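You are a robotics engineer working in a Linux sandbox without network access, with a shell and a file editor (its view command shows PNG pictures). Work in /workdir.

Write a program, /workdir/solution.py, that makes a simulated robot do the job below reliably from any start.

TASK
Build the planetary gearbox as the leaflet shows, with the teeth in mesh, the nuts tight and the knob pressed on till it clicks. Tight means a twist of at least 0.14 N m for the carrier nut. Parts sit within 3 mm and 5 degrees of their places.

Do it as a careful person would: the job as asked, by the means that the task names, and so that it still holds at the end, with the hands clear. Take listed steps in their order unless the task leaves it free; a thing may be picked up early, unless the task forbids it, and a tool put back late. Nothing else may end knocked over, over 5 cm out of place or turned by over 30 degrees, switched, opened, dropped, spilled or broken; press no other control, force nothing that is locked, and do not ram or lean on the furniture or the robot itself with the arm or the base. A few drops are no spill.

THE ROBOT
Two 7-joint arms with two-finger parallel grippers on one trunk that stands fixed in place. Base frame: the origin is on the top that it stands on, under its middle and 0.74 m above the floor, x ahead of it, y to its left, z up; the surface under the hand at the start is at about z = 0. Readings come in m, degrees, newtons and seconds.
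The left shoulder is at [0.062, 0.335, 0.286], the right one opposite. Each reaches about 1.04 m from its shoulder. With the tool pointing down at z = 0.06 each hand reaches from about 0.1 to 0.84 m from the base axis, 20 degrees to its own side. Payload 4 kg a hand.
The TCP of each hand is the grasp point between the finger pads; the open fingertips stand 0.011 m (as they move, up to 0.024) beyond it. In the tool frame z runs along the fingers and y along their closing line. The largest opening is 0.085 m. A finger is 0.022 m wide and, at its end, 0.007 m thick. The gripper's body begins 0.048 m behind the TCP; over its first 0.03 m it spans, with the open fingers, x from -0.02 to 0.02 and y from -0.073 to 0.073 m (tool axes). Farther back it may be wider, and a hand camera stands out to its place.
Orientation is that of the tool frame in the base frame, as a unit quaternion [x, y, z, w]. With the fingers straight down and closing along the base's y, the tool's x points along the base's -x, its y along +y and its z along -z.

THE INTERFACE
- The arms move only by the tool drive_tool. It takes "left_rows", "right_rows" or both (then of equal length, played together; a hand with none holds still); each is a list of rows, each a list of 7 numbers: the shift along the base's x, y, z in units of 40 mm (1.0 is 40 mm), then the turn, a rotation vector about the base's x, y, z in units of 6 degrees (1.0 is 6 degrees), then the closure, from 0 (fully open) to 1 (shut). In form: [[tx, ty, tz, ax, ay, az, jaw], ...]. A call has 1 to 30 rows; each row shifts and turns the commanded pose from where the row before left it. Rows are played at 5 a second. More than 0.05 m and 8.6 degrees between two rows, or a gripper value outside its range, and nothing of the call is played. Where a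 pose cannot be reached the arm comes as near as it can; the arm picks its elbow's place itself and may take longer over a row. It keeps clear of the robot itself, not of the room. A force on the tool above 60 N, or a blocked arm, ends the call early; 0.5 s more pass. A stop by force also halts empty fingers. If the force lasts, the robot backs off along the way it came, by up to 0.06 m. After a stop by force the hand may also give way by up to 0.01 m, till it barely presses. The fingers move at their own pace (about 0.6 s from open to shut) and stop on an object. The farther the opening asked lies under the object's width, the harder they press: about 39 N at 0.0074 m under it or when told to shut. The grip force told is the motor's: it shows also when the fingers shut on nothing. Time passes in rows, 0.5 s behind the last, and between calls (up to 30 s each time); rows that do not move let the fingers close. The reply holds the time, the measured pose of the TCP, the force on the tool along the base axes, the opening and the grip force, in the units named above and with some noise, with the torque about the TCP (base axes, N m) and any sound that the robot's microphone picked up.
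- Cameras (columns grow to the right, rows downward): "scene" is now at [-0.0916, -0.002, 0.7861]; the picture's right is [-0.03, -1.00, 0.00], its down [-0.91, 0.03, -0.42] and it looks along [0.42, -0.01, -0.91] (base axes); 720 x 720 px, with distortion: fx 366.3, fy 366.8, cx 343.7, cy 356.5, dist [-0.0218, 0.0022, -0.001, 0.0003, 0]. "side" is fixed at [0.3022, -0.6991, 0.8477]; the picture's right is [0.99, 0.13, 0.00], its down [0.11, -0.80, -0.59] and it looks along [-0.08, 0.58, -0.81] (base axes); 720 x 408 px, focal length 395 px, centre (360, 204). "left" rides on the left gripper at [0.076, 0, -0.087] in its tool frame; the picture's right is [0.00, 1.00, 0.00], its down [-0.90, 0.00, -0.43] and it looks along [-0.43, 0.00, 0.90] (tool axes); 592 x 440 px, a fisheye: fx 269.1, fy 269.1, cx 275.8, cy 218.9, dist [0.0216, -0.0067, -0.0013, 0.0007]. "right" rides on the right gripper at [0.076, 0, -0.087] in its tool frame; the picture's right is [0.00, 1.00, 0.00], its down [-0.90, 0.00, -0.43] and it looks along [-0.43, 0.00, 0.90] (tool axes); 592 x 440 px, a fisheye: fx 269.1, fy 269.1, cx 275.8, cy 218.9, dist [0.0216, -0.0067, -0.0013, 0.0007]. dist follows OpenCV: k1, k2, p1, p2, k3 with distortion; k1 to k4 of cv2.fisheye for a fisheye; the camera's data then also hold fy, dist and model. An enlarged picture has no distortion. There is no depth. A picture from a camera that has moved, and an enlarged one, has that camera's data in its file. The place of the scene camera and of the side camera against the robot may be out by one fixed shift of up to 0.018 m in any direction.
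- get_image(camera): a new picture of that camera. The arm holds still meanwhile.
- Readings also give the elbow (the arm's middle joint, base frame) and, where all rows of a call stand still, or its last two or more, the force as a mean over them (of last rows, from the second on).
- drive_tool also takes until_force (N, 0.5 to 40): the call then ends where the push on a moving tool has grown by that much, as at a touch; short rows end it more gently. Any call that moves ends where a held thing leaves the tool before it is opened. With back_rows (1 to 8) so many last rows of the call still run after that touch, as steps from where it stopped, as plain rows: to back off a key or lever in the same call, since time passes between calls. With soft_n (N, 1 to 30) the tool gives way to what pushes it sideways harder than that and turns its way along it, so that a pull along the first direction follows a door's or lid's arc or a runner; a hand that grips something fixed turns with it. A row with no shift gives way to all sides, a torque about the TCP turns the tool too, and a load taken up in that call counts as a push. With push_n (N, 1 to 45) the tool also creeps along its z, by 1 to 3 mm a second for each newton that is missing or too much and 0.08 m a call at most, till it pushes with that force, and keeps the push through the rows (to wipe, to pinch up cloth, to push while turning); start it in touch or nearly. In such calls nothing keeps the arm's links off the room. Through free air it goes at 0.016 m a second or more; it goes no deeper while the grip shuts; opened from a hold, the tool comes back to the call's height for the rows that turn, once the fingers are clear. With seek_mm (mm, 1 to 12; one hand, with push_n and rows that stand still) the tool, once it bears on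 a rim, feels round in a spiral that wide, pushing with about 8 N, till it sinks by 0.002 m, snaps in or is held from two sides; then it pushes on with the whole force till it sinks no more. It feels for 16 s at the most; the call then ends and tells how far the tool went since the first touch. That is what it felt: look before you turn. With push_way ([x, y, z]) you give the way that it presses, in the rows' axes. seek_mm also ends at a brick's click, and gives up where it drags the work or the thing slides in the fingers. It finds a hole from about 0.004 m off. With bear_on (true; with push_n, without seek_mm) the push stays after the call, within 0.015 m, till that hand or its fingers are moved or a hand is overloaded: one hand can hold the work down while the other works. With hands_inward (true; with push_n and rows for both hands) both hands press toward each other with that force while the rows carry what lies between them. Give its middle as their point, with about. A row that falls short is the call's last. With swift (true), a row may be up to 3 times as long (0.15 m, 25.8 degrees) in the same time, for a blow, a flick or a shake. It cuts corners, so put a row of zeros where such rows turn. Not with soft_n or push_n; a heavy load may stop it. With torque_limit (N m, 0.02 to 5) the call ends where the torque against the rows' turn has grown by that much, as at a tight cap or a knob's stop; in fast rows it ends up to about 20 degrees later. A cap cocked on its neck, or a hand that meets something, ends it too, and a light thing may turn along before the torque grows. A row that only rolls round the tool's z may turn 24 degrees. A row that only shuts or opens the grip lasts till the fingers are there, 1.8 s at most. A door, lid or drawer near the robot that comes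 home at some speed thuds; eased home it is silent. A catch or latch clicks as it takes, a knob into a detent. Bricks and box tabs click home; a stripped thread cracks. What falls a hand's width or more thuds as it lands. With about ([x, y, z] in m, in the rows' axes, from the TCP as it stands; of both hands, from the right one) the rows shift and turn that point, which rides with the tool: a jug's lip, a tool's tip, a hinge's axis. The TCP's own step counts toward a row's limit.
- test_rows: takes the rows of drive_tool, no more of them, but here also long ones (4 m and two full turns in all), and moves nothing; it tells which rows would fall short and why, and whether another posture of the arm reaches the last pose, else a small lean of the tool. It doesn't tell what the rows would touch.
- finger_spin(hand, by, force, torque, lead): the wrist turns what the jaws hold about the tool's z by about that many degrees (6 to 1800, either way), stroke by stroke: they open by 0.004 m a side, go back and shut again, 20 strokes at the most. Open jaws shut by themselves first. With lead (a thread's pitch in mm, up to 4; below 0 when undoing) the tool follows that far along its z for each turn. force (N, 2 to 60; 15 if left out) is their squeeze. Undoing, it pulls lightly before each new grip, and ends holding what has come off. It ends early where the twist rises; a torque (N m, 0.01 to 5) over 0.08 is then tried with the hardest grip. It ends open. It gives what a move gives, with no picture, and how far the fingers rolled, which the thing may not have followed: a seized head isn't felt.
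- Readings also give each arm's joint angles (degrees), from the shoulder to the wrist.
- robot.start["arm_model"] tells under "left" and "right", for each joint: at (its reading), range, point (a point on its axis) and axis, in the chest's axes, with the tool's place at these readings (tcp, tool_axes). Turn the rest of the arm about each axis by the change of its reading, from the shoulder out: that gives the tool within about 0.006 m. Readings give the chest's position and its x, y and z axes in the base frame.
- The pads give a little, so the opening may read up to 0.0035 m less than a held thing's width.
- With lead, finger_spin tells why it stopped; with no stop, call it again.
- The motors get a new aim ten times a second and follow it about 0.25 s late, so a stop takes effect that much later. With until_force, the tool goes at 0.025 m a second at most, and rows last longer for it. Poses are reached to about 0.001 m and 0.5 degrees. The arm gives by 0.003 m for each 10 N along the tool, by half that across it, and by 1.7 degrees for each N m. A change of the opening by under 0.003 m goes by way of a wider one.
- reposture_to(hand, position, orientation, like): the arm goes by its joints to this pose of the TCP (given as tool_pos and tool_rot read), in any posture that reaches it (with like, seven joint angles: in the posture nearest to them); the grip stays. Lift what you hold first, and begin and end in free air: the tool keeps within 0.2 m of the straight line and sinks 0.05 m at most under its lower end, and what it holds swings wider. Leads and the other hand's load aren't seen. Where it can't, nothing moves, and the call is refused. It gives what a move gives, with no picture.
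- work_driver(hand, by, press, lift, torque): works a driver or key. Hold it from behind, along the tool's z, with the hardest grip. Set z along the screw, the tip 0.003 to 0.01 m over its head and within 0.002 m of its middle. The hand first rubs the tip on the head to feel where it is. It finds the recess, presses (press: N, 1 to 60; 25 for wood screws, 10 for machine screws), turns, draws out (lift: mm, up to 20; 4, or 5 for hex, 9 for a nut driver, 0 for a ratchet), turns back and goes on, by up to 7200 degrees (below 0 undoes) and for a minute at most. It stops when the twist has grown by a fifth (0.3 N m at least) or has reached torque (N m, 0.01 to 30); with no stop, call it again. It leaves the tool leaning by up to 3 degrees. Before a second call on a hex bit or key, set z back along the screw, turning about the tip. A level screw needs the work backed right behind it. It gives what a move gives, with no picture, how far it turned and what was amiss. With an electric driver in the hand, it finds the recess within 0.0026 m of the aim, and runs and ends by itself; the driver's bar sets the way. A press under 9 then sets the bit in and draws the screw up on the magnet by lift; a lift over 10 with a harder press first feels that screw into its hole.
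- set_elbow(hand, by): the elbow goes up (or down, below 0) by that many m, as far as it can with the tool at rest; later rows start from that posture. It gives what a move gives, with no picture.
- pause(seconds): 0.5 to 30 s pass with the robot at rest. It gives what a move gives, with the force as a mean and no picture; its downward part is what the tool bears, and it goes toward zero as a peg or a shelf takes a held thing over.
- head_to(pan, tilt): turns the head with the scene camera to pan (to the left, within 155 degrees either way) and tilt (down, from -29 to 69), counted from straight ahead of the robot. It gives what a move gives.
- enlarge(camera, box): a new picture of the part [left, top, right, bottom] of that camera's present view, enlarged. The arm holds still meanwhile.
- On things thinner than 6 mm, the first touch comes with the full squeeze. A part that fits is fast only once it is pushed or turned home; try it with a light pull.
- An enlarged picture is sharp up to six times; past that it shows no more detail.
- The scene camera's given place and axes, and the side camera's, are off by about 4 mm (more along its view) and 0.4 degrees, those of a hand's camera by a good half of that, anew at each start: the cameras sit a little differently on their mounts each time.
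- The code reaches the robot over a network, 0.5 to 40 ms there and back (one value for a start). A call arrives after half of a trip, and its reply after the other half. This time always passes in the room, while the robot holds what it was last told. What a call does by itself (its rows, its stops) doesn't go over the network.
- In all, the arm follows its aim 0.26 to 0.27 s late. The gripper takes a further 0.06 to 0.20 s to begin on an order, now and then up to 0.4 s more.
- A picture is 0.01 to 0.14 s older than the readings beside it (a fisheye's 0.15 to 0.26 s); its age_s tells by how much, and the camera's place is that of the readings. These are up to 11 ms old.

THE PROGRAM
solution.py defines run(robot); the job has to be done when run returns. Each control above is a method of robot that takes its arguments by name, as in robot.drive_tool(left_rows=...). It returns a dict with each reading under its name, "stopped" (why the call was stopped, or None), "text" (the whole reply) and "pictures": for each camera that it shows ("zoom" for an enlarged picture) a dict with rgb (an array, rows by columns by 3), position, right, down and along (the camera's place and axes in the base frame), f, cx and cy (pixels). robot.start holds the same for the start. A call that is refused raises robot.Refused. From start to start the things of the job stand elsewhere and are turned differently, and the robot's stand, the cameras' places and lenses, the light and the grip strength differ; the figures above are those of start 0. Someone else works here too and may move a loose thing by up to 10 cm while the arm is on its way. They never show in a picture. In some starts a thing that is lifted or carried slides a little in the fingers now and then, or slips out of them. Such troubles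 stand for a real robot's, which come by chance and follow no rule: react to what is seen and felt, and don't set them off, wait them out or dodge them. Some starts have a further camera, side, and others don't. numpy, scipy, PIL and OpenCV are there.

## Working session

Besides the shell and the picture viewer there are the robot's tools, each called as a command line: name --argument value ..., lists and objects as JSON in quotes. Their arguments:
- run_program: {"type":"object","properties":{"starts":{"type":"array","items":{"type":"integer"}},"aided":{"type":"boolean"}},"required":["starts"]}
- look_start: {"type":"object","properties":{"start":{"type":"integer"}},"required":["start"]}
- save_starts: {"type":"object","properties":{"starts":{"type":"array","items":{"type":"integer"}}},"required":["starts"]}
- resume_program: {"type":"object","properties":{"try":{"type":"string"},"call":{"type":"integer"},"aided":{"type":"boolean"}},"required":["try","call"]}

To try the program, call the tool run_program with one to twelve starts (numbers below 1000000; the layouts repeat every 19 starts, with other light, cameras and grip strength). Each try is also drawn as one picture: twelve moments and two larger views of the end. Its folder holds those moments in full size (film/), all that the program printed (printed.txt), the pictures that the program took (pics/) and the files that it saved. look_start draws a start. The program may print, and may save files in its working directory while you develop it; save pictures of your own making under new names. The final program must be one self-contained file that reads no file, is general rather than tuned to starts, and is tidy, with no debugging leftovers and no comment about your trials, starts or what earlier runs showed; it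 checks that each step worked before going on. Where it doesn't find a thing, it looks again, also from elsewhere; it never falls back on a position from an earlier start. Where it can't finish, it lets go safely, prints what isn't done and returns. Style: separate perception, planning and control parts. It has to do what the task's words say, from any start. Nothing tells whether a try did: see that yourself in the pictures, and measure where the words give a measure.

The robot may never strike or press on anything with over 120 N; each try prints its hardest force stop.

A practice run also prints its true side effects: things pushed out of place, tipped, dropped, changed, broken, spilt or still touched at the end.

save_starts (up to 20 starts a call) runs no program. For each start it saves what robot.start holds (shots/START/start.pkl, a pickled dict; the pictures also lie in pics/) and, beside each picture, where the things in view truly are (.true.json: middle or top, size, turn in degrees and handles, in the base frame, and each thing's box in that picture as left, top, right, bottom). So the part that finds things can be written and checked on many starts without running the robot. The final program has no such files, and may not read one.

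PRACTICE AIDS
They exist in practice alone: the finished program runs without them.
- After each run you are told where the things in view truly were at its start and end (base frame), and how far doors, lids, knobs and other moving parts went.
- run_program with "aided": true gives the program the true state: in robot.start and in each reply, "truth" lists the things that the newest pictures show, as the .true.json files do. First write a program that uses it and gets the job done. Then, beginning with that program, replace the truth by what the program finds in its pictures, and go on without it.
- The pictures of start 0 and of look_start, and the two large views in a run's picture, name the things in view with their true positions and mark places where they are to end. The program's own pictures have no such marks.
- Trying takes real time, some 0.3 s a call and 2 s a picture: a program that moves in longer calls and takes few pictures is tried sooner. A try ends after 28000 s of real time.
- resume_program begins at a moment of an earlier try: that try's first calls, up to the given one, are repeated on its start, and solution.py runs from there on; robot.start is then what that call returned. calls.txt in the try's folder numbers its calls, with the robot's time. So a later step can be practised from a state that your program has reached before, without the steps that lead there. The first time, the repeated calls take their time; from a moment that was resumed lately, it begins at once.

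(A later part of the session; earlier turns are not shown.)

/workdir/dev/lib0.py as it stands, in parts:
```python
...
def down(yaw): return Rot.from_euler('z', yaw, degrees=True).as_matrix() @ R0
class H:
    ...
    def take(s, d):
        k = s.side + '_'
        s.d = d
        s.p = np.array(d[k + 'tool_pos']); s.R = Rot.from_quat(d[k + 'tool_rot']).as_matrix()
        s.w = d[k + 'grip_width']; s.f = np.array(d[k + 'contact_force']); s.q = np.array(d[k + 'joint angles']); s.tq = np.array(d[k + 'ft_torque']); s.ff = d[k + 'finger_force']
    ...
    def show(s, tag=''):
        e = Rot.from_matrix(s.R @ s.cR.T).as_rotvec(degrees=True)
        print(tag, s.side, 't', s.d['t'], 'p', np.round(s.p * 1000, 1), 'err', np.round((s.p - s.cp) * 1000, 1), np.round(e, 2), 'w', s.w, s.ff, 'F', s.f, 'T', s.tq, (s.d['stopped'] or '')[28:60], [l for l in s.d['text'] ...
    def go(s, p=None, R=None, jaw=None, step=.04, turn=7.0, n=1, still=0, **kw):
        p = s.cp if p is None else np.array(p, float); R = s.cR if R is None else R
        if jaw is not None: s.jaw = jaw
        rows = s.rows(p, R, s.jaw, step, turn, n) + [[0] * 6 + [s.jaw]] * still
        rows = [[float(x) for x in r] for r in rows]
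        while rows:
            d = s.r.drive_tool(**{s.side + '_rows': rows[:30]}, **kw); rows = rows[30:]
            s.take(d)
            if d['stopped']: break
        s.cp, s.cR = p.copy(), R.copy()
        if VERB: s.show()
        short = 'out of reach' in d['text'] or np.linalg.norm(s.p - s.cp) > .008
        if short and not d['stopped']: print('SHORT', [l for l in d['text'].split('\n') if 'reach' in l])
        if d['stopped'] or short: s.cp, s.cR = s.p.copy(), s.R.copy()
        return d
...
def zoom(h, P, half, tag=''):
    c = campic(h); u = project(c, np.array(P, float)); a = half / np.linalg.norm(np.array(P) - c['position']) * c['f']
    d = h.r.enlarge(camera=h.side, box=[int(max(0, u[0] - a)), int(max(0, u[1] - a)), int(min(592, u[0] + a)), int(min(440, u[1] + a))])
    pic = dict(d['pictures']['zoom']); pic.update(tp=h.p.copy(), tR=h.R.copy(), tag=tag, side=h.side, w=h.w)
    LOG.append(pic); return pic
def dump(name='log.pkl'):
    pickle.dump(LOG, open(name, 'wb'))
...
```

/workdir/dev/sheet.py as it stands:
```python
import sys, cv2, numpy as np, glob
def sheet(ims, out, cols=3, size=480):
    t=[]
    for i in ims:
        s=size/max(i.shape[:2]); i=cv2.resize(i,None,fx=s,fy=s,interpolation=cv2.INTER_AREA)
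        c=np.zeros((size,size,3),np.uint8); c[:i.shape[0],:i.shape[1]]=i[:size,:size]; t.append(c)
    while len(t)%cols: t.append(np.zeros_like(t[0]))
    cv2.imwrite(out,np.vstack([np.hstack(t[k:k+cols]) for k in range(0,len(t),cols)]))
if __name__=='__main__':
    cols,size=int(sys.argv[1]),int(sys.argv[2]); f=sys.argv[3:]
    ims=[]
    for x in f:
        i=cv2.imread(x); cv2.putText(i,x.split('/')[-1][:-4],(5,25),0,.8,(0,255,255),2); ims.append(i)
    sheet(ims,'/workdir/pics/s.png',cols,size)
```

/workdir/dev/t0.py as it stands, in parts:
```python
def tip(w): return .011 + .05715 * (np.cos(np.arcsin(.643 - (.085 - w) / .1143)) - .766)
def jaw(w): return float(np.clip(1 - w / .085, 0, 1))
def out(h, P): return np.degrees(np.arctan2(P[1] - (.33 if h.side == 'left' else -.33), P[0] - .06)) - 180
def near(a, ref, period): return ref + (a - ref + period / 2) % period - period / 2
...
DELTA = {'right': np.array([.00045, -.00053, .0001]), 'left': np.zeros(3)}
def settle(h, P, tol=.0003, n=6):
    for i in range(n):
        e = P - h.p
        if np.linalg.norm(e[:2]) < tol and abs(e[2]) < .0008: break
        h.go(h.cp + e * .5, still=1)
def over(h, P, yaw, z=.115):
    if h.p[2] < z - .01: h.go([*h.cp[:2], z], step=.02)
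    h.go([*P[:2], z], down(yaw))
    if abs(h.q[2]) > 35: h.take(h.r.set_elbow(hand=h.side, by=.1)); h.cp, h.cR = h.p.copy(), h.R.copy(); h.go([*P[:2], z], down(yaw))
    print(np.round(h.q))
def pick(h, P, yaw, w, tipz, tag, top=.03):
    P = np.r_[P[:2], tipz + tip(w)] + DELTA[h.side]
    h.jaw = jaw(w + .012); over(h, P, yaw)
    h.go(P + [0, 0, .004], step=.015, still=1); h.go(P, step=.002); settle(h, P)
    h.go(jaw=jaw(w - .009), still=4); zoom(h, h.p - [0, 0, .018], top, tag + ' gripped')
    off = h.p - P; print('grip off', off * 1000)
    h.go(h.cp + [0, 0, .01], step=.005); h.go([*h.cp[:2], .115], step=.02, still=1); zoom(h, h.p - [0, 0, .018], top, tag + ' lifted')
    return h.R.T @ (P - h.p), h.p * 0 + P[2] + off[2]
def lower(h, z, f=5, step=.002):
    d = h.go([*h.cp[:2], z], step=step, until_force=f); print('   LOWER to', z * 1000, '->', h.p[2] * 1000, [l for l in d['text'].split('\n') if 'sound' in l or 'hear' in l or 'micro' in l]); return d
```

resume_program --try "010_start0" --call 268 --aided true

```text
start 0: the program ran to its end; ended at 508 s after 34 calls; force stops 0; side effects: gb nut2 is still touched; picture: runs/011_start0/film.png
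truly, at the start (base frame, m): gearbox base middle [0.264, -0.051, 0.03], turned -91.0 degrees; ring gear middle [0.19, 0.18, 0.008], turned -95.0 degrees; ball bearing middle [0.225, -0.173, 0.016], turned -81.0 degrees; ball bearing middle [0.232, -0.216, 0.016], turned -81.0 degrees; ball bearing middle [0.239, -0.26, 0.016], turned -81.0 degrees; ball bearing middle [0.247, -0.303, 0.016], turned -81.0 degrees; ball bearing middle [0.254, -0.346, 0.016], turned -81.0 degrees; sun gear middle [0.359, -0.224, 0.024], turned -119.0 degrees; planet gear middle [0.228, 0.344, 0.011], turned -177.0 degrees; planet gear middle [0.319, 0.274, 0.011], turned -137.0 degrees; planet gear middle [0.101, 0.023, 0.011], turned 125.0 degrees; planet carrier middle [0.493, -0.444, 0.006], turned 179.0 degrees; carrier nut middle [0.397, 0.037, 0.007], turned 179.0 degrees; carrier nut middle [0.406, -0.412, 0.007], turned -98.0 degrees; carrier nut middle [0.412, -0.145, 0.007], turned 40.0 degrees; drive knob middle [0.362, -0.352, 0.009], turned -5.0 degrees
truly, at the end (base frame, m): gearbox base middle [0.264, -0.054, 0.03], turned -91.0 degrees; ring gear middle [0.263, -0.053, 0.022], turned -95.0 degrees; ball bearing middle [0.246, -0.022, 0.019], turned -71.0 degrees; ball bearing middle [0.254, -0.347, 0.016], turned -81.0 degrees; sun gear middle [0.264, -0.053, 0.039], turned -79.0 degrees; planet gear middle [0.158, 0.352, 0.011], turned -175.0 degrees; planet gear middle [0.3, -0.054, 0.026], turned 153.0 degrees; planet gear middle [0.245, -0.084, 0.026], turned 151.0 degrees; planet carrier middle [0.272, -0.054, 0.044], turned -92.0 degrees; carrier nut middle [0.397, 0.037, 0.007], turned 179.0 degrees; carrier nut middle [0.406, -0.412, 0.007], turned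 -98.0 degrees; carrier nut middle [0.3, -0.055, 0.058], turned -165.0 degrees; drive knob middle [0.362, -0.352, 0.009], turned -5.0 degrees; bearing holder middle [0.239, -0.26, 0.009], turned -81.0 degrees; leaflet middle [0.578, -0.034, 0.133], turned -89.0 degrees
[ 24.  27.  -4. 112.   3.  41.  -2.]
grip off [-0.3        1.08       0.7668755]
nut right t 471.3 p [ 411.7 -144.   115.4] err [0.5 0.4 0.4] [ 0.11  0.03 -0.13] w 0.0195 32.5 F [-0.2  0.4 -0.1] T [ 0.03 -0.02  0.  ]  []
[ 39.  23. -13. 117.   7.  41.  -3.]
   LOWER to 74.7331245000605 -> 90.0 []
down right t 477.7 p [300.1 -55.   90. ] err [0. 0. 0.] [0. 0. 0.] w 0.0195 32.8 F [0.9 1.1 0.3] T [0.01 0.04 0.01] ): the force on the tool changed []
foot 0.05926687549993949
spin right t 499.6 p [300.8 -55.1  88.7] err [ 0.7 -0.1 -1.3] [ -0.38  -0.39 -49.83] w 0.0 31.3 F [-0.1  0.2 -0.2] T [ 0.01 -0.04 -0.02]  []
['fingers rolled: 230.0', 'strokes: 2', 'stopped: the grip shut on nothing'] [ 57.2  27.3  11.3 119.5  -8.7  34.1 -36.5]
[([0.3, -0.055, 0.058], -165.0, None)]
spin right t 501.8 p [300.8 -55.1  88.7] err [ 0.7 -0.1 -1.3] [ -0.38  -0.39 -49.95] w 0.0 31.2 F [-0.2  0.6  0.3] T [0.02 0.05 0.  ] nothing []
['fingers rolled: 0.0', 'strokes: 0', 'stopped: the jaws are shut, and hold nothing'] [ 57.2  27.3  11.3 119.5  -8.7  34.1 -36.5]
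[([0.3, -0.055, 0.058], -165.0, None)]
spin right t 503.9 p [300.8 -55.1  88.7] err [ 0.7 -0.1 -1.3] [ -0.38  -0.39 -49.95] w 0.0 31.3 F [ 0.  -0.7  0.2] T [-0.04  0.02  0.01] nothing []
['fingers rolled: 0.0', 'strokes: 0', 'stopped: the jaws are shut, and hold nothing'] [ 57.2  27.3  11.3 119.5  -8.7  34.1 -36.5]
[([0.3, -0.055, 0.058], -165.0, None)]
spin right t 506.0 p [300.8 -55.1  88.7] err [ 0.7 -0.1 -1.3] [ -0.38  -0.39 -49.83] w 0.0 31.8 F [ 0.  -0.6 -0.2] T [0.01 0.03 0.  ] nothing []
['fingers rolled: 0.0', 'strokes: 0', 'stopped: the jaws are shut, and hold nothing'] [ 57.2  27.3  11.3 119.5  -8.7  34.1 -36.5]
[([0.3, -0.055, 0.058], -165.0, None)]
spin right t 508.1 p [300.8 -55.1  88.7] err [ 0.7 -0.1 -1.3] [ -0.38  -0.39 -49.83] w 0.0 31.6 F [ 0.  -0.3 -0.6] T [0.   0.02 0.02] nothing []
['fingers rolled: 0.0', 'strokes: 0', 'stopped: the jaws are shut, and hold nothing'] [ 57.2  27.3  11.3 119.5  -8.7  34.1 -36.5]
[([0.3, -0.055, 0.058], -165.0, None)]
```

```bash
cd /workdir; grep -n spin runs/011_start0/calls.txt | head -2; cat > dev/e8.py <<'E'
def extra(d): return [l for l in d['text'].split('\n') if not l.startswith(('left_', 'right_', 'chest', 'head', 't:', 'truth'))]
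def run(robot):
    h = H(robot, 'right')
    B = np.array([.2632, -.0537, 0]); A = -1.4
    def u(a): return np.array([np.cos(np.radians(a)), np.sin(np.radians(a)), 0])
    def truth(): return [(t['name'][:9], t['centre'], t.get('yaw'), t['foot_top_z']) for t in robot.get_image(camera='right')['truth'] if t['name'] == 'carrier nut' and t['centre'][2] > .03 or t['name'] == 'gearbox base']
    z0 = .0065 + tip(.0195)
    h.go(jaw=jaw(.03), still=3); P = B + .036 * u(A) + DELTA['right']; P[2] = z0 + .051
    h.go([*P[:2], h.cp[2]], down(out(h, B))); h.go(P, step=.003); settle(h, P); zoom(h, h.p - [0, 0, .018], .03, 'nut on'); print(truth())
    h.go(jaw=jaw(.0105), still=4); h.show('grip')
    for k in range(8):
        d = robot.finger_spin(hand='right', by=720, lead=1.0, torque=.2); h.take(d); h.show('spin'); print(extra(d), h.q)
        print(truth())
        zoom(h, h.p - [0, 0, .018], .03, 'nut spun')
        if 'twist' in d['text'] or 'nothing' in d['text']: break
    dump()
E
cat dev/lib0.py dev/k0.py dev/t0.py dev/e8.py > solution.py
```

```text
288:288 499.6 s finger_spin
291:291 501.8 s finger_spin
```

resume_program --try "011_start0" --call 288 --aided true

```text
start 0: the program ran to its end; ended at 693 s after 24 calls; force stops 0; side effects: none; picture: runs/012_start0/film.png
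truly, at the start (base frame, m): gearbox base middle [0.264, -0.051, 0.03], turned -91.0 degrees; ring gear middle [0.19, 0.18, 0.008], turned -95.0 degrees; ball bearing middle [0.225, -0.173, 0.016], turned -81.0 degrees; ball bearing middle [0.232, -0.216, 0.016], turned -81.0 degrees; ball bearing middle [0.239, -0.26, 0.016], turned -81.0 degrees; ball bearing middle [0.247, -0.303, 0.016], turned -81.0 degrees; ball bearing middle [0.254, -0.346, 0.016], turned -81.0 degrees; sun gear middle [0.359, -0.224, 0.024], turned -119.0 degrees; planet gear middle [0.228, 0.344, 0.011], turned -177.0 degrees; planet gear middle [0.319, 0.274, 0.011], turned -137.0 degrees; planet gear middle [0.101, 0.023, 0.011], turned 125.0 degrees; planet carrier middle [0.493, -0.444, 0.006], turned 179.0 degrees; carrier nut middle [0.397, 0.037, 0.007], turned 179.0 degrees; carrier nut middle [0.406, -0.412, 0.007], turned -98.0 degrees; carrier nut middle [0.412, -0.145, 0.007], turned 40.0 degrees; drive knob middle [0.362, -0.352, 0.009], turned -5.0 degrees
truly, at the end (base frame, m): gearbox base middle [0.264, -0.054, 0.03], turned -91.0 degrees; ring gear middle [0.264, -0.054, 0.022], turned -96.0 degrees; ball bearing middle [0.247, -0.022, 0.019], turned -71.0 degrees; ball bearing middle [0.254, -0.347, 0.016], turned -81.0 degrees; sun gear middle [0.264, -0.054, 0.039], turned -79.0 degrees; planet gear middle [0.158, 0.352, 0.011], turned -175.0 degrees; planet gear middle [0.3, -0.055, 0.026], turned 153.0 degrees; planet gear middle [0.245, -0.084, 0.026], turned 151.0 degrees; planet carrier middle [0.273, -0.055, 0.044], turned -92.0 degrees; carrier nut middle [0.397, 0.037, 0.007], turned 179.0 degrees; carrier nut middle [0.406, -0.412, 0.007], turned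 -98.0 degrees; carrier nut middle [0.3, -0.055, 0.053], turned 178.0 degrees; drive knob middle [0.362, -0.352, 0.009], turned -5.0 degrees; bearing holder middle [0.239, -0.26, 0.009], turned -81.0 degrees; leaflet middle [0.578, -0.034, 0.133], turned -89.0 degrees
[('gearbox b', [0.264, -0.054, 0.03], -91.0, [0.0, 0.06]), ('carrier n', [0.3, -0.055, 0.058], -165.0, [0.051, 0.065])]
grip right t 516.6 p [298.3 -56.1  80.2] err [-0.8 -0.7 -1.5] [-0.05  0.1   0.08] w 0.02 30.0 F [-0.1 -0.1 -0.1] T [ 0.01 -0.03 -0.04]  []
spin right t 565.1 p [299.8 -54.9  79.7] err [ 0.7  0.5 -2. ] [ -0.32  -0.56 179.2 ] w 0.0307 0.0 F [-0.1  0.6  1. ] T [ 0.    0.02 -0.03]  []
['fingers rolled: 720.0', 'strokes: 5'] [  79.7   33.1   43.2  121.5  -37.    38.7 -138.3]
[('gearbox b', [0.264, -0.054, 0.03], -91.0, [0.0, 0.06]), ('carrier n', [0.3, -0.055, 0.056], -162.0, [0.049, 0.063])]
spin right t 623.3 p [299.5 -55.   77.9] err [ 0.4  0.4 -3.8] [-1.1200e+00 -1.7000e-01  1.7915e+02] w 0.0298 0.1 F [0.3 0.9 0.2] T [-0.03  0.    0.03]  []
['fingers rolled: 720.0', 'strokes: 5'] [  80.8   33.6   44.2  121.8  -37.7   38.4 -138.1]
[('gearbox b', [0.264, -0.054, 0.03], -91.0, [0.0, 0.06]), ('carrier n', [0.3, -0.055, 0.055], -161.0, [0.048, 0.062])]
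spin right t 681.3 p [300.  -54.4  75.4] err [ 0.9  1.  -6.3] [ -2.07  -0.25 178.53] w 0.0298 0.1 F [-0.6 -0.5  0.2] T [ 0.02 -0.01  0.05]  []
['fingers rolled: 720.0', 'strokes: 5'] [  81.2   33.9   44.2  122.2  -38.3   37.4 -138.5]
[('gearbox b', [0.264, -0.054, 0.03], -91.0, [0.0, 0.06]), ('carrier n', [0.3, -0.055, 0.053], -160.0, [0.046, 0.06])]
spin right t 693.3 p [300.1 -54.7  75.4] err [ 1.   0.7 -6.3] [ -1.79  -0.72 156.7 ] w 0.0298 0.0 F [ 0.6  1.1 -0.3] T [0.   0.05 0.03] to the torque asked for []
['fingers rolled: 11.0', 'strokes: 2', 'stopped: the twist at the wrist rose to the torque asked for'] [  84.8   35.8   50.   122.5  -43.1   39.7 -155.3]
[('gearbox b', [0.264, -0.054, 0.03], -91.0, [0.0, 0.06]), ('carrier n', [0.3, -0.055, 0.053], 178.0, [0.046, 0.06])]
```

```bash
cd /workdir; tail -1 runs/012_start0/calls.txt
cat > dev/e9.py <<'E'
def extra(d): return [l for l in d['text'].split('\n') if not l.startswith(('left_', 'right', 'chest', 'head', 't:', 'truth'))]
def run(robot):
    h = H(robot, 'right')
    B = np.array([.2635, -.054, 0]); A = -1.6
    def u(a): return np.array([np.cos(np.radians(a)), np.sin(np.radians(a)), 0])
    def truth(): return [(t['name'][:9], t['centre'], t.get('yaw'), t['tilt']) for t in robot.get_image(camera='right')['truth'] if t['name'] in('carrier nut', 'drive knob', 'ball bearing') and t['centre'][2] > .03 or t['name'] == 'gearbox base']
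    def view(tag): h.jaw = 0; over(h, B, out(h, B), .135); h.go(still=2); zoom(h, B + [0, 0, .045], .05, tag); print(tag, truth())
    P = h.p.copy(); h.go(P + [0, 0, .03], step=.01); h.take(robot.set_elbow(hand='right', by=.1)); h.cp, h.cR = h.p.copy(), h.R.copy()
    y = near(178, out(h, B), 45); h.go(h.cp, down(y)); h.go(P, step=.01); settle(h, P); h.go(jaw=1, still=4); h.go(still=4); h.show('grip')
    for k in range(14):
        y -= 3; h.go(R=down(y), still=3); print(k, round(np.degrees(np.arctan2(-h.R[1, 0], -h.R[0, 0])), 1), h.tq, h.f, truth(), extra(h.d))
        if abs(h.tq[2]) > .33: break
    h.go(jaw=jaw(.03), still=3); view('nut')
    N = np.array([.22462, -.17239, 0]) + 4 * .044 * u(-80.6)
    y = near(-80.6, out(h, N), 180); pick(h, N, y, .022, .015, 'bearing', .025); z0 = .003 + tip(.022); h.show('bearing')
    P = B + DELTA['right']; y = near(A, out(h, B), 60); over(h, P, y, .125)
    h.go([*P[:2], z0 + .066], step=.015); settle(h, np.r_[P[:2], z0 + .066]); lower(h, z0 + .0475, 5); h.show('down'); print('foot', h.p[2] - z0); zoom(h, h.p - [0, 0, .018], .03, 'bearing down')
    h.go(jaw=jaw(.027), still=3); print(extra(h.d)); view('bearing')
    dump()
E
cat dev/lib0.py dev/k0.py dev/t0.py dev/e9.py > solution.py
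```

```text
312 693.3 s enlarge
```

resume_program --try "012_start0" --call 312 --aided true

```text
start 0: the program ran to its end; ended at 811 s after 86 calls; force stops 0; side effects: none; picture: runs/013_start0/film.png
truly, at the start (base frame, m): gearbox base middle [0.264, -0.051, 0.03], turned -91.0 degrees; ring gear middle [0.19, 0.18, 0.008], turned -95.0 degrees; ball bearing middle [0.225, -0.173, 0.016], turned -81.0 degrees; ball bearing middle [0.232, -0.216, 0.016], turned -81.0 degrees; ball bearing middle [0.239, -0.26, 0.016], turned -81.0 degrees; ball bearing middle [0.247, -0.303, 0.016], turned -81.0 degrees; ball bearing middle [0.254, -0.346, 0.016], turned -81.0 degrees; sun gear middle [0.359, -0.224, 0.024], turned -119.0 degrees; planet gear middle [0.228, 0.344, 0.011], turned -177.0 degrees; planet gear middle [0.319, 0.274, 0.011], turned -137.0 degrees; planet gear middle [0.101, 0.023, 0.011], turned 125.0 degrees; planet carrier middle [0.493, -0.444, 0.006], turned 179.0 degrees; carrier nut middle [0.397, 0.037, 0.007], turned 179.0 degrees; carrier nut middle [0.406, -0.412, 0.007], turned -98.0 degrees; carrier nut middle [0.412, -0.145, 0.007], turned 40.0 degrees; drive knob middle [0.362, -0.352, 0.009], turned -5.0 degrees
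truly, at the end (base frame, m): gearbox base middle [0.266, -0.096, 0.03], turned -115.0 degrees; ring gear middle [0.267, -0.096, 0.022], turned -119.0 degrees; ball bearing middle [0.264, -0.061, 0.019], turned -95.0 degrees; ball bearing middle [0.254, -0.359, 0.016], turned -77.0 degrees; sun gear middle [0.267, -0.096, 0.039], turned -103.0 degrees; planet gear middle [0.158, 0.352, 0.011], turned -175.0 degrees; planet gear middle [0.299, -0.112, 0.026], turned 129.0 degrees; planet gear middle [0.237, -0.117, 0.026], turned 127.0 degrees; planet carrier middle [0.274, -0.101, 0.044], turned -116.0 degrees; carrier nut middle [0.397, 0.037, 0.007], turned 179.0 degrees; carrier nut middle [0.406, -0.412, 0.007], turned -98.0 degrees; carrier nut middle [0.299, -0.112, 0.053], turned 156.0 degrees; drive knob middle [0.362, -0.352, 0.009], turned -5.0 degrees; bearing holder middle [0.234, -0.273, 0.009], turned -77.0 degrees; leaflet middle [0.578, -0.034, 0.133], turned -89.0 degrees
[ 4.   0.5 -2.4] [('gearbox b', [0.266, -0.096, 0.032], -115.0, 1), ('carrier n', [0.298, -0.111, 0.055], 156.0, 1)] []
SHORT []
SHORT ['right hand out of reach, approached as far as the arm can: row 4 (row 4: joint 6, 7 at its end (1 is at the shoulder); short by 0.004 m and 3.0 degrees)']
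SHORT ['right hand out of reach, approached as far as the arm can: row 3 (row 3: joint 6, 7 at its end (1 is at the shoulder); short by 0.003 m and 2.0 degrees)']
[  84.   83.  128.  132.  -64.  117. -175.]
nut [('gearbox b', [0.266, -0.096, 0.03], -115.0, 0), ('carrier n', [0.299, -0.112, 0.053], 156.0, 0)]
SHORT []
SHORT ["right hand out of reach, approached as far as the arm can: row 2 (row 2: the arm would meet the robot's body; short by 0.005 m and 3.0 degrees)"]
[ 42.  87. 141. 145. -42. 114.  21.]
SHORT ['right hand out of reach, approached as far as the arm can: row 2 (row 2: joint 4 at its end (1 is at the shoulder); short by 0.006 m and 0.0 degrees)']
SHORT []
SHORT ['right hand out of reach, approached as far as the arm can: row 1 (row 1: joint 4 at its end (1 is at the shoulder); short by 0.006 m and 0.0 degrees)']
SHORT ['right hand out of reach, approached as far as the arm can: row 1 (row 1: joint 4 at its end (1 is at the shoulder); short by 0.006 m and 0.0 degrees)']
SHORT ['right hand out of reach, approached as far as the arm can: row 1 (row 1: joint 4 at its end (1 is at the shoulder); short by 0.006 m and 0.0 degrees)']
SHORT ['right hand out of reach, approached as far as the arm can: row 1 (row 1: joint 4 at its end (1 is at the shoulder); short by 0.006 m and 0.0 degrees)']
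SHORT ['right hand out of reach, approached as far as the arm can: row 1 (row 1: joint 4 at its end (1 is at the shoulder); short by 0.006 m and 0.0 degrees)']
SHORT ['right hand out of reach, approached as far as the arm can: row 1 (row 1: joint 4 at its end (1 is at the shoulder); short by 0.006 m and 0.0 degrees)']
grip off [ 6.38463065 22.15670044 78.56831744]
bearing right t 786.7 p [ 261.1 -323.2  114.5] err [ 0.9  1.2 -0.5] [0. 0. 0.] w 0.0134 0.1 F [-0.3  0.  -0.8] T [-0.03  0.   -0.01]  []
[ 52.  21.  -1. 121.   0.  38.   5.]
   LOWER to 74.6316825556875 -> 74.6 []
down right t 804.2 p [264.9 -53.3  74.6] err [ 1.6  1.3 -0. ] [ 0.14  0.21 -0.25] w 0.0134 0.0 F [-0.4  0.5 -0.7] T [0.01 0.   0.  ]  []
foot 0.0474683174443125
[]
[ 53.  19.  -0. 120.  -0.  40.   1.]
bearing [('gearbox b', [0.266, -0.096, 0.03], -115.0, 0), ('carrier n', [0.299, -0.112, 0.053], 156.0, 0)]
```

```bash
cd /workdir; head -24 runs/013_start0/printed.txt | cut -c1-330; sed -n 312,335p runs/013_start0/calls.txt
```

```text
SHORT ['right hand out of reach, approached as far as the arm can: row 1 (row 1: joint 6, 7 at its end (1 is at the shoulder); short by 0.001 m and 3.0 degrees)']
SHORT ['right hand out of reach, approached as far as the arm can: row 6 (row 6: joint 6, 7 at its end (1 is at the shoulder); short by 0.005 m and 0.0 degrees)']
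grip right t 716.0 p [300.1 -55.4  75.6] err [-1.1 -3.7  0.8] [0.27 0.17 0.5 ] w 0.02 39.1 F [-0.4  1.4  1.1] T [-0.02  0.06 -0.05]  []
SHORT ['right hand out of reach, approached as far as the arm can: row 5 (row 5: joint 6, 7 at its end (1 is at the shoulder); short by 0.001 m and 3.0 degrees)']
0 -28.2 [-0.11 -0.03 -0.05] [2.6 5.1 0.3] [('gearbox b', [0.265, -0.056, 0.03], -93.0, 0), ('carrier n', [0.301, -0.058, 0.053], 177.0, 0)] []
SHORT ['right hand out of reach, approached as far as the arm can: row 5 (row 5: joint 6, 7 at its end (1 is at the shoulder); short by 0.001 m and 3.0 degrees)']
1 -29.8 [-0.04  0.15 -0.08] [ 1.4  5.8 -0.3] [('gearbox b', [0.265, -0.06, 0.03], -94.0, 0), ('carrier n', [0.301, -0.062, 0.053], 175.0, 0)] []
SHORT ['right hand out of reach, approached as far as the arm can: row 5 (row 5: joint 6, 7 at its end (1 is at the shoulder); short by 0.001 m and 3.0 degrees)']
2 -31.7 [-0.11  0.06 -0.1 ] [3.4 4.6 0.6] [('gearbox b', [0.265, -0.064, 0.03], -97.0, 0), ('carrier n', [0.301, -0.068, 0.053], 173.0, 0)] []
SHORT ['right hand out of reach, approached as far as the arm can: row 5 (row 5: joint 6, 7 at its end (1 is at the shoulder); short by 0.0 m and 3.0 degrees)']
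3 -33.6 [ 0.03 -0.05 -0.04] [ 2.3  3.4 -0.7] [('gearbox b', [0.265, -0.068, 0.03], -99.0, 0), ('carrier n', [0.301, -0.073, 0.053], 172.0, 0)] []
SHORT ['right hand out of reach, approached as far as the arm can: row 5 (row 5: joint 6, 7 at its end (1 is at the shoulder); short by 0.001 m and 3.0 degrees)']
4 -35.0 [-0.23  0.17 -0.08] [ 3.9  1.8 -2.1] [('gearbox b', [0.265, -0.071, 0.03], -100.0, 0), ('carrier n', [0.3, -0.078, 0.053], 170.0, 0)] []
5 -36.8 [-0.23  0.18 -0.02] [ 2.8 -0.2 -2.8] [('gearbox b', [0.264, -0.076, 0.03], -102.0, 0), ('carrier n', [0.299, -0.083, 0.053], 168.0, 0)] []
SHORT []
6 -37.8 [-0.2   0.07 -0.01] [ 2.3  1.7 -4.3] [('gearbox b', [0.265, -0.078, 0.03], -104.0, 0), ('carrier n', [0.3, -0.086, 0.053], 167.0, 0)] []
7 -39.3 [-0.26  0.12 -0.01] [ 2.3  0.3 -3.4] [('gearbox b', [0.265, -0.08, 0.031], -105.0, 1), ('carrier n', [0.3, -0.09, 0.054], 165.0, 1)] []
8 -40.6 [-0.24  0.1  -0.05] [ 2.9  1.2 -3.3] [('gearbox b', [0.266, -0.083, 0.031], -107.0, 1), ('carrier n', [0.3, -0.093, 0.054], 164.0, 1)] []
SHORT []
9 -41.9 [-0.23  0.2   0.02] [ 2.3  0.3 -4.4] [('gearbox b', [0.265, -0.085, 0.031], -108.0, 1), ('carrier n', [0.299, -0.096, 0.054], 163.0, 1)] []
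10 -43.7 [-0.19  0.09 -0.07] [ 3.4  0.5 -4.7] [('gearbox b', [0.266, -0.089, 0.031], -111.0, 1), ('carrier n', [0.299, -0.102, 0.055], 161.0, 1)] []
SHORT []
11 -44.9 [-0.19  0.18 -0.02] [ 3.8  1.  -4.2] [('gearbox b', [0.266, -0.091, 0.031], -112.0, 1), ('carrier n', [0.299, -0.104, 0.055], 159.0, 1)] []
12 -47.1 [-0.08  0.2   0.  ] [ 3.4  0.5 -4.6] [('gearbox b', [0.266, -0.094, 0.032], -114.0, 1), ('carrier n', [0.298, -0.109, 0.056], 157.0, 1)] []
312 693.3 s enlarge
313 695.1 s drive_tool
314 696.4 s set_elbow
315 700.5 s drive_tool
316 701.3 s drive_tool
317 703.0 s drive_tool
318 704.5 s drive_tool
319 706.0 s drive_tool
320 707.4 s drive_tool
321 708.7 s drive_tool
322 710.2 s drive_tool
323 711.7 s drive_tool
324 714.0 s drive_tool
325 716.0 s drive_tool
326 717.5 s drive_tool
327 717.6 s get_image
328 719.1 s drive_tool
329 719.1 s get_image
330 720.7 s drive_tool
331 720.7 s get_image
332 722.3 s drive_tool
333 722.3 s get_image
334 723.9 s drive_tool
335 723.9 s get_image
```

View /workdir/runs/013_start0/film.png

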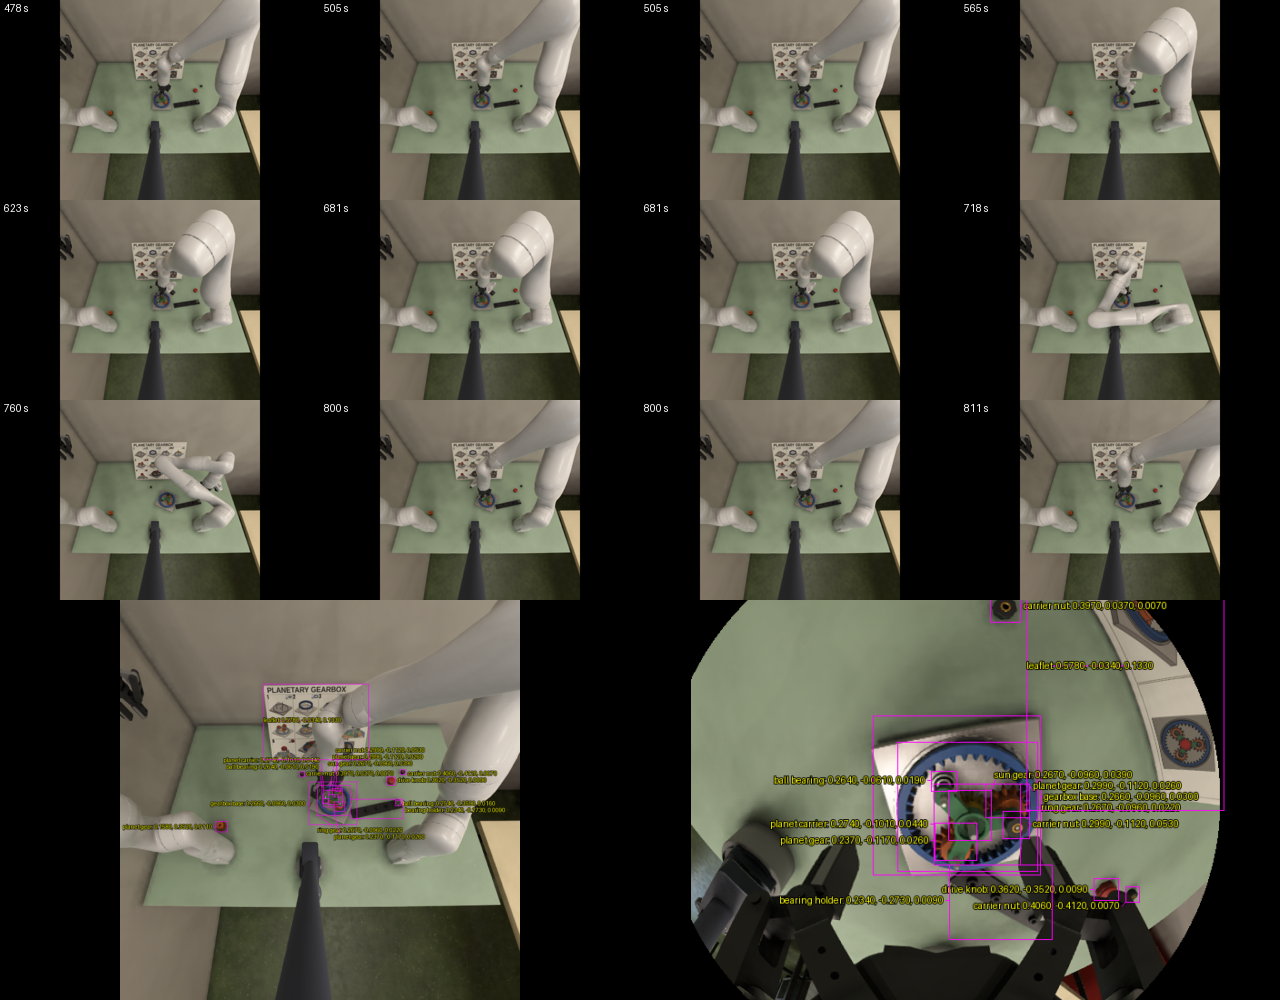

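```bash
cd /workdir
python - <<'E'
s=open('dev/e9.py').read()
s=s.replace("h.go(P + [0, 0, .03], step=.01); h.take(robot.set_elbow(hand='right', by=.1)); h.cp, h.cR = h.p.copy(), h.R.copy()\n","h.go(P + [0, 0, .03], step=.01); h.go(R=down(out(h, B) + 80)); print(h.q)\n")
s=s.replace("for k in range(14):\n        y -= 3;","for k in range(10):\n        y -= 2;").replace("> .33","> .3")
s=s.replace("    dump()\n","""    K = np.array([.362, -.35205, 0]); pick(h, K, out(h, K), .034, .0095, 'knob', .03); z0 = .0095 + tip(.034); h.show('knob')
    over(h, P, y, .125); h.go([*P[:2], z0 + .066], step=.015); settle(h, np.r_[P[:2], z0 + .066]); lower(h, z0 + .05, 5); h.show('down'); print('foot', h.p[2] - z0, truth())
    zoom(h, h.p - [0, 0, .018], .03, 'knob down')
    for f in (8, 12):
        lower(h, z0 + .05, f); h.show('down'); print('foot', h.p[2] - z0, truth(), extra(h.d))
    h.go(jaw=jaw(.042), still=3); view('knob')
    dump()
""")
open('dev/e9.py','w').write(s)
E
cat dev/lib0.py dev/k0.py dev/t0.py dev/e9.py > solution.py
```

```text
(no output)
```

resume_program --try "012_start0" --call 312 --aided true

```text
start 0: the program ran to its end; ended at 849 s after 116 calls; force stops 0; side effects: none; picture: runs/014_start0/film.png
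truly, at the start (base frame, m): gearbox base middle [0.264, -0.051, 0.03], turned -91.0 degrees; ring gear middle [0.19, 0.18, 0.008], turned -95.0 degrees; ball bearing middle [0.225, -0.173, 0.016], turned -81.0 degrees; ball bearing middle [0.232, -0.216, 0.016], turned -81.0 degrees; ball bearing middle [0.239, -0.26, 0.016], turned -81.0 degrees; ball bearing middle [0.247, -0.303, 0.016], turned -81.0 degrees; ball bearing middle [0.254, -0.346, 0.016], turned -81.0 degrees; sun gear middle [0.359, -0.224, 0.024], turned -119.0 degrees; planet gear middle [0.228, 0.344, 0.011], turned -177.0 degrees; planet gear middle [0.319, 0.274, 0.011], turned -137.0 degrees; planet gear middle [0.101, 0.023, 0.011], turned 125.0 degrees; planet carrier middle [0.493, -0.444, 0.006], turned 179.0 degrees; carrier nut middle [0.397, 0.037, 0.007], turned 179.0 degrees; carrier nut middle [0.406, -0.412, 0.007], turned -98.0 degrees; carrier nut middle [0.412, -0.145, 0.007], turned 40.0 degrees; drive knob middle [0.362, -0.352, 0.009], turned -5.0 degrees
truly, at the end (base frame, m): gearbox base middle [0.265, -0.09, 0.03], turned -111.0 degrees; ring gear middle [0.265, -0.089, 0.022], turned -115.0 degrees; ball bearing middle [0.26, -0.055, 0.019], turned -92.0 degrees; ball bearing middle [0.254, -0.356, 0.016], turned -78.0 degrees; sun gear middle [0.265, -0.09, 0.039], turned -99.0 degrees; planet gear middle [0.158, 0.352, 0.011], turned -175.0 degrees; planet gear middle [0.299, -0.104, 0.026], turned 132.0 degrees; planet gear middle [0.237, -0.112, 0.026], turned 131.0 degrees; planet carrier middle [0.273, -0.094, 0.044], turned -112.0 degrees; carrier nut middle [0.397, 0.037, 0.007], turned 179.0 degrees; carrier nut middle [0.406, -0.412, 0.007], turned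 -98.0 degrees; carrier nut middle [0.299, -0.103, 0.053], turned 160.0 degrees; drive knob middle [0.296, -0.062, 0.031], turned 122.0 degrees; bearing holder middle [0.236, -0.269, 0.009], turned -79.0 degrees; leaflet middle [0.578, -0.034, 0.133], turned -89.0 degrees
r); short by 0.005 m and 0.0 degrees)']
grip off [ 8.68463065 33.05670044 73.76831744]
bearing right t 769.0 p [ 262.8 -313.7  115.1] err [ 0.3 -0.1  0.1] [0. 0. 0.] w 0.0132 0.1 F [-0.6  0.  -0.1] T [ 0.01 -0.01  0.01]  []
[100.  84. 120. 122. -67. 112.  88.]
   LOWER to 74.6316825556875 -> 75.6 []
down right t 787.9 p [265.  -54.6  75.6] err [ 0.8 -1.3  1. ] [0.14 0.21 0.17] w 0.0134 0.4 F [-1.2 -0.6  0.6] T [-0.01  0.02 -0.01]  []
foot 0.0484683174443125
[]
[ 99.  83. 122. 122. -66. 113.  83.]
bearing [('gearbox b', [0.265, -0.09, 0.03], -111.0, 0), ('carrier n', [0.299, -0.103, 0.053], 160.0, 0)]
[ 52.  52.  94. 130. -57.  69.  69.]
grip off [0.15       0.88       1.44461138]
knob right t 820.6 p [ 364.5 -353.8  114.5] err [ 1.3 -2.5 -0.5] [-0.12 -0.22 -0.18] w 0.0319 23.2 F [-0.3 -0.9 -0.3] T [ 0.02 -0.03 -0.02]  []
[ 99.  31.  64. 122. -37.  49.  46.]
   LOWER to 82.75538862448418 -> 94.3 []
down right t 836.4 p [263.5 -54.8  94.3] err [0. 0. 0.] [0. 0. 0.] w 0.0319 23.4 F [-0.1 -1.1  0.1] T [-0.04  0.01  0.01] ): the force on the tool changed []
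foot 0.06154461137551581 [('gearbox b', [0.265, -0.09, 0.03], -111.0, 0), ('carrier n', [0.299, -0.103, 0.053], 160.0, 0), ('drive kno', [0.263, -0.055, 0.069], 58.0, 0)]
   LOWER to 82.75538862448418 -> 94.3 []
down right t 837.7 p [263.5 -54.7  94.3] err [0. 0. 0.] [0. 0. 0.] w 0.0319 22.6 F [ 0.8 -0.4  0.4] T [ 0.    0.04 -0.01] ): the force on the tool changed []
foot 0.06154461137551581 [('gearbox b', [0.265, -0.09, 0.03], -111.0, 0), ('carrier n', [0.299, -0.103, 0.053], 160.0, 0), ('drive kno', [0.263, -0.055, 0.069], 58.0, 1)] ["stopped in row 4 (right hand): the force on the tool changed by as much as was asked; the commanded pose now lies on the row's line, as far along as the tool got"]
   LOWER to 82.75538862448418 -> 94.2 []
down right t 839.2 p [264.  -54.8  94.2] err [0. 0. 0.] [0. 0. 0.] w 0.0319 23.7 F [-0.4  0.3  1.7] T [0.01 0.02 0.02] ): the force on the tool changed []
foot 0.06144461137551582 [('gearbox b', [0.265, -0.09, 0.03], -111.0, 0), ('carrier n', [0.299, -0.103, 0.053], 160.0, 0), ('drive kno', [0.264, -0.055, 0.069], 58.0, 4)] ["stopped in row 5 (right hand): the force on the tool changed by as much as was asked; the commanded pose now lies on the row's line, as far along as the tool got"]
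[ 66.  19.  16. 121.  -8.  41.   9.]
knob [('gearbox b', [0.265, -0.09, 0.03], -111.0, 0), ('carrier n', [0.299, -0.103, 0.053], 160.0, 0), ('drive kno', [0.296, -0.062, 0.031], 122.0, 125)]
```

```bash
cd /workdir; cut -c1-330 runs/014_start0/printed.txt; python dev/sheet.py 4 400 runs/014_start0/pics/*_zoom.png
```

```text
SHORT ['right hand out of reach, approached as far as the arm can: row 13 (row 13: joint 6, 7 at its end (1 is at the shoulder); short by 0.001 m and 5.0 degrees)']
[  92.4   90.9  122.1  120.4  -73.5  117.4 -175.2]
SHORT ['right hand out of reach, approached as far as the arm can: row 5 (row 5: joint 6, 7 at its end (1 is at the shoulder); short by 0.001 m and 3.0 degrees)']
SHORT ['right hand out of reach, approached as far as the arm can: row 5 (row 5: joint 6, 7 at its end (1 is at the shoulder); short by 0.008 m and 0.0 degrees)']
grip right t 714.7 p [300.3 -55.4  74.6] err [-0.3 -3.9  0.5] [0.36 0.03 0.47] w 0.0202 39.3 F [1.2 2.3 0. ] T [-0.05  0.12 -0.04]  []
SHORT ['right hand out of reach, approached as far as the arm can: row 5 (row 5: joint 6, 7 at its end (1 is at the shoulder); short by 0.001 m and 3.0 degrees)']
0 -28.6 [-0.06  0.12  0.  ] [1.3 2.9 0.6] [('gearbox b', [0.264, -0.057, 0.03], -93.0, 0), ('carrier n', [0.3, -0.058, 0.053], 177.0, 0)] []
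SHORT ['right hand out of reach, approached as far as the arm can: row 5 (row 5: joint 6, 7 at its end (1 is at the shoulder); short by 0.001 m and 3.0 degrees)']
1 -30.5 [ 0.02  0.11 -0.15] [2.6 2.1 0.8] [('gearbox b', [0.264, -0.061, 0.03], -95.0, 0), ('carrier n', [0.3, -0.064, 0.053], 175.0, 0)] []
SHORT ['right hand out of reach, approached as far as the arm can: row 5 (row 5: joint 6, 7 at its end (1 is at the shoulder); short by 0.001 m and 3.0 degrees)']
2 -32.4 [-0.15  0.05 -0.03] [4.2 3.2 0.1] [('gearbox b', [0.264, -0.065, 0.03], -97.0, 0), ('carrier n', [0.3, -0.069, 0.053], 173.0, 0)] []
SHORT ['right hand out of reach, approached as far as the arm can: row 5 (row 5: joint 6, 7 at its end (1 is at the shoulder); short by 0.0 m and 3.0 degrees)']
3 -34.0 [-0.21  0.06 -0.02] [ 1.8  1.9 -0.4] [('gearbox b', [0.264, -0.068, 0.03], -99.0, 0), ('carrier n', [0.3, -0.074, 0.053], 171.0, 0)] []
SHORT ['right hand out of reach, approached as far as the arm can: row 5 (row 5: joint 6, 7 at its end (1 is at the shoulder); short by 0.001 m and 3.0 degrees)']
4 -35.7 [-0.18  0.12 -0.04] [ 2.9  1.2 -2.9] [('gearbox b', [0.264, -0.072, 0.03], -101.0, 0), ('carrier n', [0.299, -0.079, 0.054], 170.0, 0)] []
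SHORT ['right hand out of reach, approached as far as the arm can: row 5 (row 5: joint 6, 7 at its end (1 is at the shoulder); short by 0.001 m and 3.0 degrees)']
5 -37.2 [-0.27  0.   -0.02] [ 3.1  0.9 -4.1] [('gearbox b', [0.264, -0.075, 0.031], -103.0, 1), ('carrier n', [0.299, -0.083, 0.054], 168.0, 1)] []
SHORT ['right hand out of reach, approached as far as the arm can: row 5 (row 5: joint 6, 7 at its end (1 is at the shoulder); short by 0.001 m and 3.0 degrees)']
6 -39.1 [-0.29  0.11 -0.01] [ 2.8  0.5 -4.1] [('gearbox b', [0.264, -0.079, 0.032], -105.0, 1), ('carrier n', [0.299, -0.088, 0.055], 166.0, 1)] []
SHORT ['right hand out of reach, approached as far as the arm can: row 5 (row 5: joint 6, 7 at its end (1 is at the shoulder); short by 0.001 m and 3.0 degrees)']
7 -41.2 [-0.25  0.19 -0.02] [ 4.8  2.  -4.4] [('gearbox b', [0.265, -0.082, 0.032], -107.0, 1), ('carrier n', [0.299, -0.093, 0.056], 164.0, 1)] []
SHORT ['right hand out of reach, approached as far as the arm can: row 5 (row 5: joint 6, 7 at its end (1 is at the shoulder); short by 0.001 m and 3.0 degrees)']
8 -42.9 [-0.21  0.26 -0.04] [ 3.3  2.5 -4.2] [('gearbox b', [0.264, -0.086, 0.032], -109.0, 1), ('carrier n', [0.298, -0.098, 0.056], 162.0, 1)] []
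SHORT ['right hand out of reach, approached as far as the arm can: row 5 (row 5: joint 6, 7 at its end (1 is at the shoulder); short by 0.001 m and 3.0 degrees)']
9 -44.7 [-0.22  0.14  0.05] [ 3.1  2.2 -3.6] [('gearbox b', [0.265, -0.089, 0.032], -111.0, 1), ('carrier n', [0.298, -0.102, 0.056], 160.0, 1)] []
SHORT ['right hand out of reach, approached as far as the arm can: row 4 (row 4: joint 6, 7 at its end (1 is at the shoulder); short by 0.004 m and 3.0 degrees)']
SHORT ['right hand out of reach, approached as far as the arm can: row 4 (row 4: joint 6, 7 at its end (1 is at the shoulder); short by 0.004 m and 3.0 degrees)']
[  85.   83.  126.  130.  -65.  117. -176.]
nut [('gearbox b', [0.265, -0.09, 0.03], -111.0, 0), ('carrier n', [0.299, -0.103, 0.053], 160.0, 0)]
SHORT []
SHORT ["right hand out of reach, approached as far as the arm can: row 2 (row 2: the arm would meet the robot's body; short by 0.005 m and 3.0 degrees)"]
[ 45.  87. 142. 145. -42. 114.  11.]
SHORT ['right hand out of reach, approached as far as the arm can: row 2 (row 2: joint 4 at its end (1 is at the shoulder); short by 0.006 m and 0.0 degrees)']
SHORT []
SHORT ['right hand out of reach, approached as far as the arm can: row 1 (row 1: joint 4, 6 at its end (1 is at the shoulder); short by 0.006 m and 0.0 degrees)']
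SHORT ['right hand out of reach, approached as far as the arm can: row 1 (row 1: joint 4, 6 at its end (1 is at the shoulder); short by 0.007 m and 0.0 degrees)']
SHORT ['right hand out of reach, approached as far as the arm can: row 1 (row 1: joint 4, 6 at its end (1 is at the shoulder); short by 0.005 m and 0.0 degrees)']
SHORT ['right hand out of reach, approached as far as the arm can: row 1 (row 1: joint 4, 6 at its end (1 is at the shoulder); short by 0.006 m and 0.0 degrees)']
SHORT ['right hand out of reach, approached as far as the arm can: row 1 (row 1: joint 4, 6 at its end (1 is at the shoulder); short by 0.006 m and 0.0 degrees)']
SHORT ['right hand out of reach, approached as far as the arm can: row 1 (row 1: joint 4, 6 at its end (1 is at the shoulder); short by 0.005 m and 0.0 degrees)']
grip off [ 8.68463065 33.05670044 73.76831744]
bearing right t 769.0 p [ 262.8 -313.7  115.1] err [ 0.3 -0.1  0.1] [0. 0. 0.] w 0.0132 0.1 F [-0.6  0.  -0.1] T [ 0.01 -0.01  0.01]  []
[100.  84. 120. 122. -67. 112.  88.]
   LOWER to 74.6316825556875 -> 75.6 []
down right t 787.9 p [265.  -54.6  75.6] err [ 0.8 -1.3  1. ] [0.14 0.21 0.17] w 0.0134 0.4 F [-1.2 -0.6  0.6] T [-0.01  0.02 -0.01]  []
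foot 0.0484683174443125
[]
[ 99.  83. 122. 122. -66. 113.  83.]
bearing [('gearbox b', [0.265, -0.09, 0.03], -111.0, 0), ('carrier n', [0.299, -0.103, 0.053], 160.0, 0)]
[ 52.  52.  94. 130. -57.  69.  69.]
grip off [0.15       0.88       1.44461138]
knob right t 820.6 p [ 364.5 -353.8  114.5] err [ 1.3 -2.5 -0.5] [-0.12 -0.22 -0.18] w 0.0319 23.2 F [-0.3 -0.9 -0.3] T [ 0.02 -0.03 -0.02]  []
[ 99.  31.  64. 122. -37.  49.  46.]
   LOWER to 82.75538862448418 -> 94.3 []
down right t 836.4 p [263.5 -54.8  94.3] err [0. 0. 0.] [0. 0. 0.] w 0.0319 23.4 F [-0.1 -1.1  0.1] T [-0.04  0.01  0.01] ): the force on the tool changed []
foot 0.06154461137551581 [('gearbox b', [0.265, -0.09, 0.03], -111.0, 0), ('carrier n', [0.299, -0.103, 0.053], 160.0, 0), ('drive kno', [0.263, -0.055, 0.069], 58.0, 0)]
   LOWER to 82.75538862448418 -> 94.3 []
down right t 837.7 p [263.5 -54.7  94.3] err [0. 0. 0.] [0. 0. 0.] w 0.0319 22.6 F [ 0.8 -0.4  0.4] T [ 0.    0.04 -0.01] ): the force on the tool changed []
foot 0.06154461137551581 [('gearbox b', [0.265, -0.09, 0.03], -111.0, 0), ('carrier n', [0.299, -0.103, 0.053], 160.0, 0), ('drive kno', [0.263, -0.055, 0.069], 58.0, 1)] ["stopped in row 4 (right hand): the force on the tool changed by as much as was asked; the commanded pose now lies on the row's line, as far along as the tool
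   LOWER to 82.75538862448418 -> 94.2 []
down right t 839.2 p [264.  -54.8  94.2] err [0. 0. 0.] [0. 0. 0.] w 0.0319 23.7 F [-0.4  0.3  1.7] T [0.01 0.02 0.02] ): the force on the tool changed []
foot 0.06144461137551582 [('gearbox b', [0.265, -0.09, 0.03], -111.0, 0), ('carrier n', [0.299, -0.103, 0.053], 160.0, 0), ('drive kno', [0.264, -0.055, 0.069], 58.0, 4)] ["stopped in row 5 (right hand): the force on the tool changed by as much as was asked; the commanded pose now lies on the row's line, as far along as the tool
[ 66.  19.  16. 121.  -8.  41.   9.]
knob [('gearbox b', [0.265, -0.09, 0.03], -111.0, 0), ('carrier n', [0.299, -0.103, 0.053], 160.0, 0), ('drive kno', [0.296, -0.062, 0.031], 122.0, 125)]
```

```bash
cd /workdir; python - <<'E'
s=open('dev/e9.py').read()
s=s.replace("h.go(R=down(out(h, B) + 80)); print(h.q)","h.go(R=down(out(h, B) - 100)); print(h.q); assert h.q[6] > -110")
s=s.replace("for k in range(10):\n        y -= 2;","for k in range(8):\n        y -= 2;")
open('dev/e9.py','w').write(s)
s=open('dev/lib0.py').read()
s=s.replace("if 'reach' in l])","if 'reach' in l]); raise SystemExit")
open('dev/lib0.py','w').write(s)
E
cat dev/lib0.py dev/k0.py dev/t0.py dev/e9.py > solution.py
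```

```text
(no output)
```

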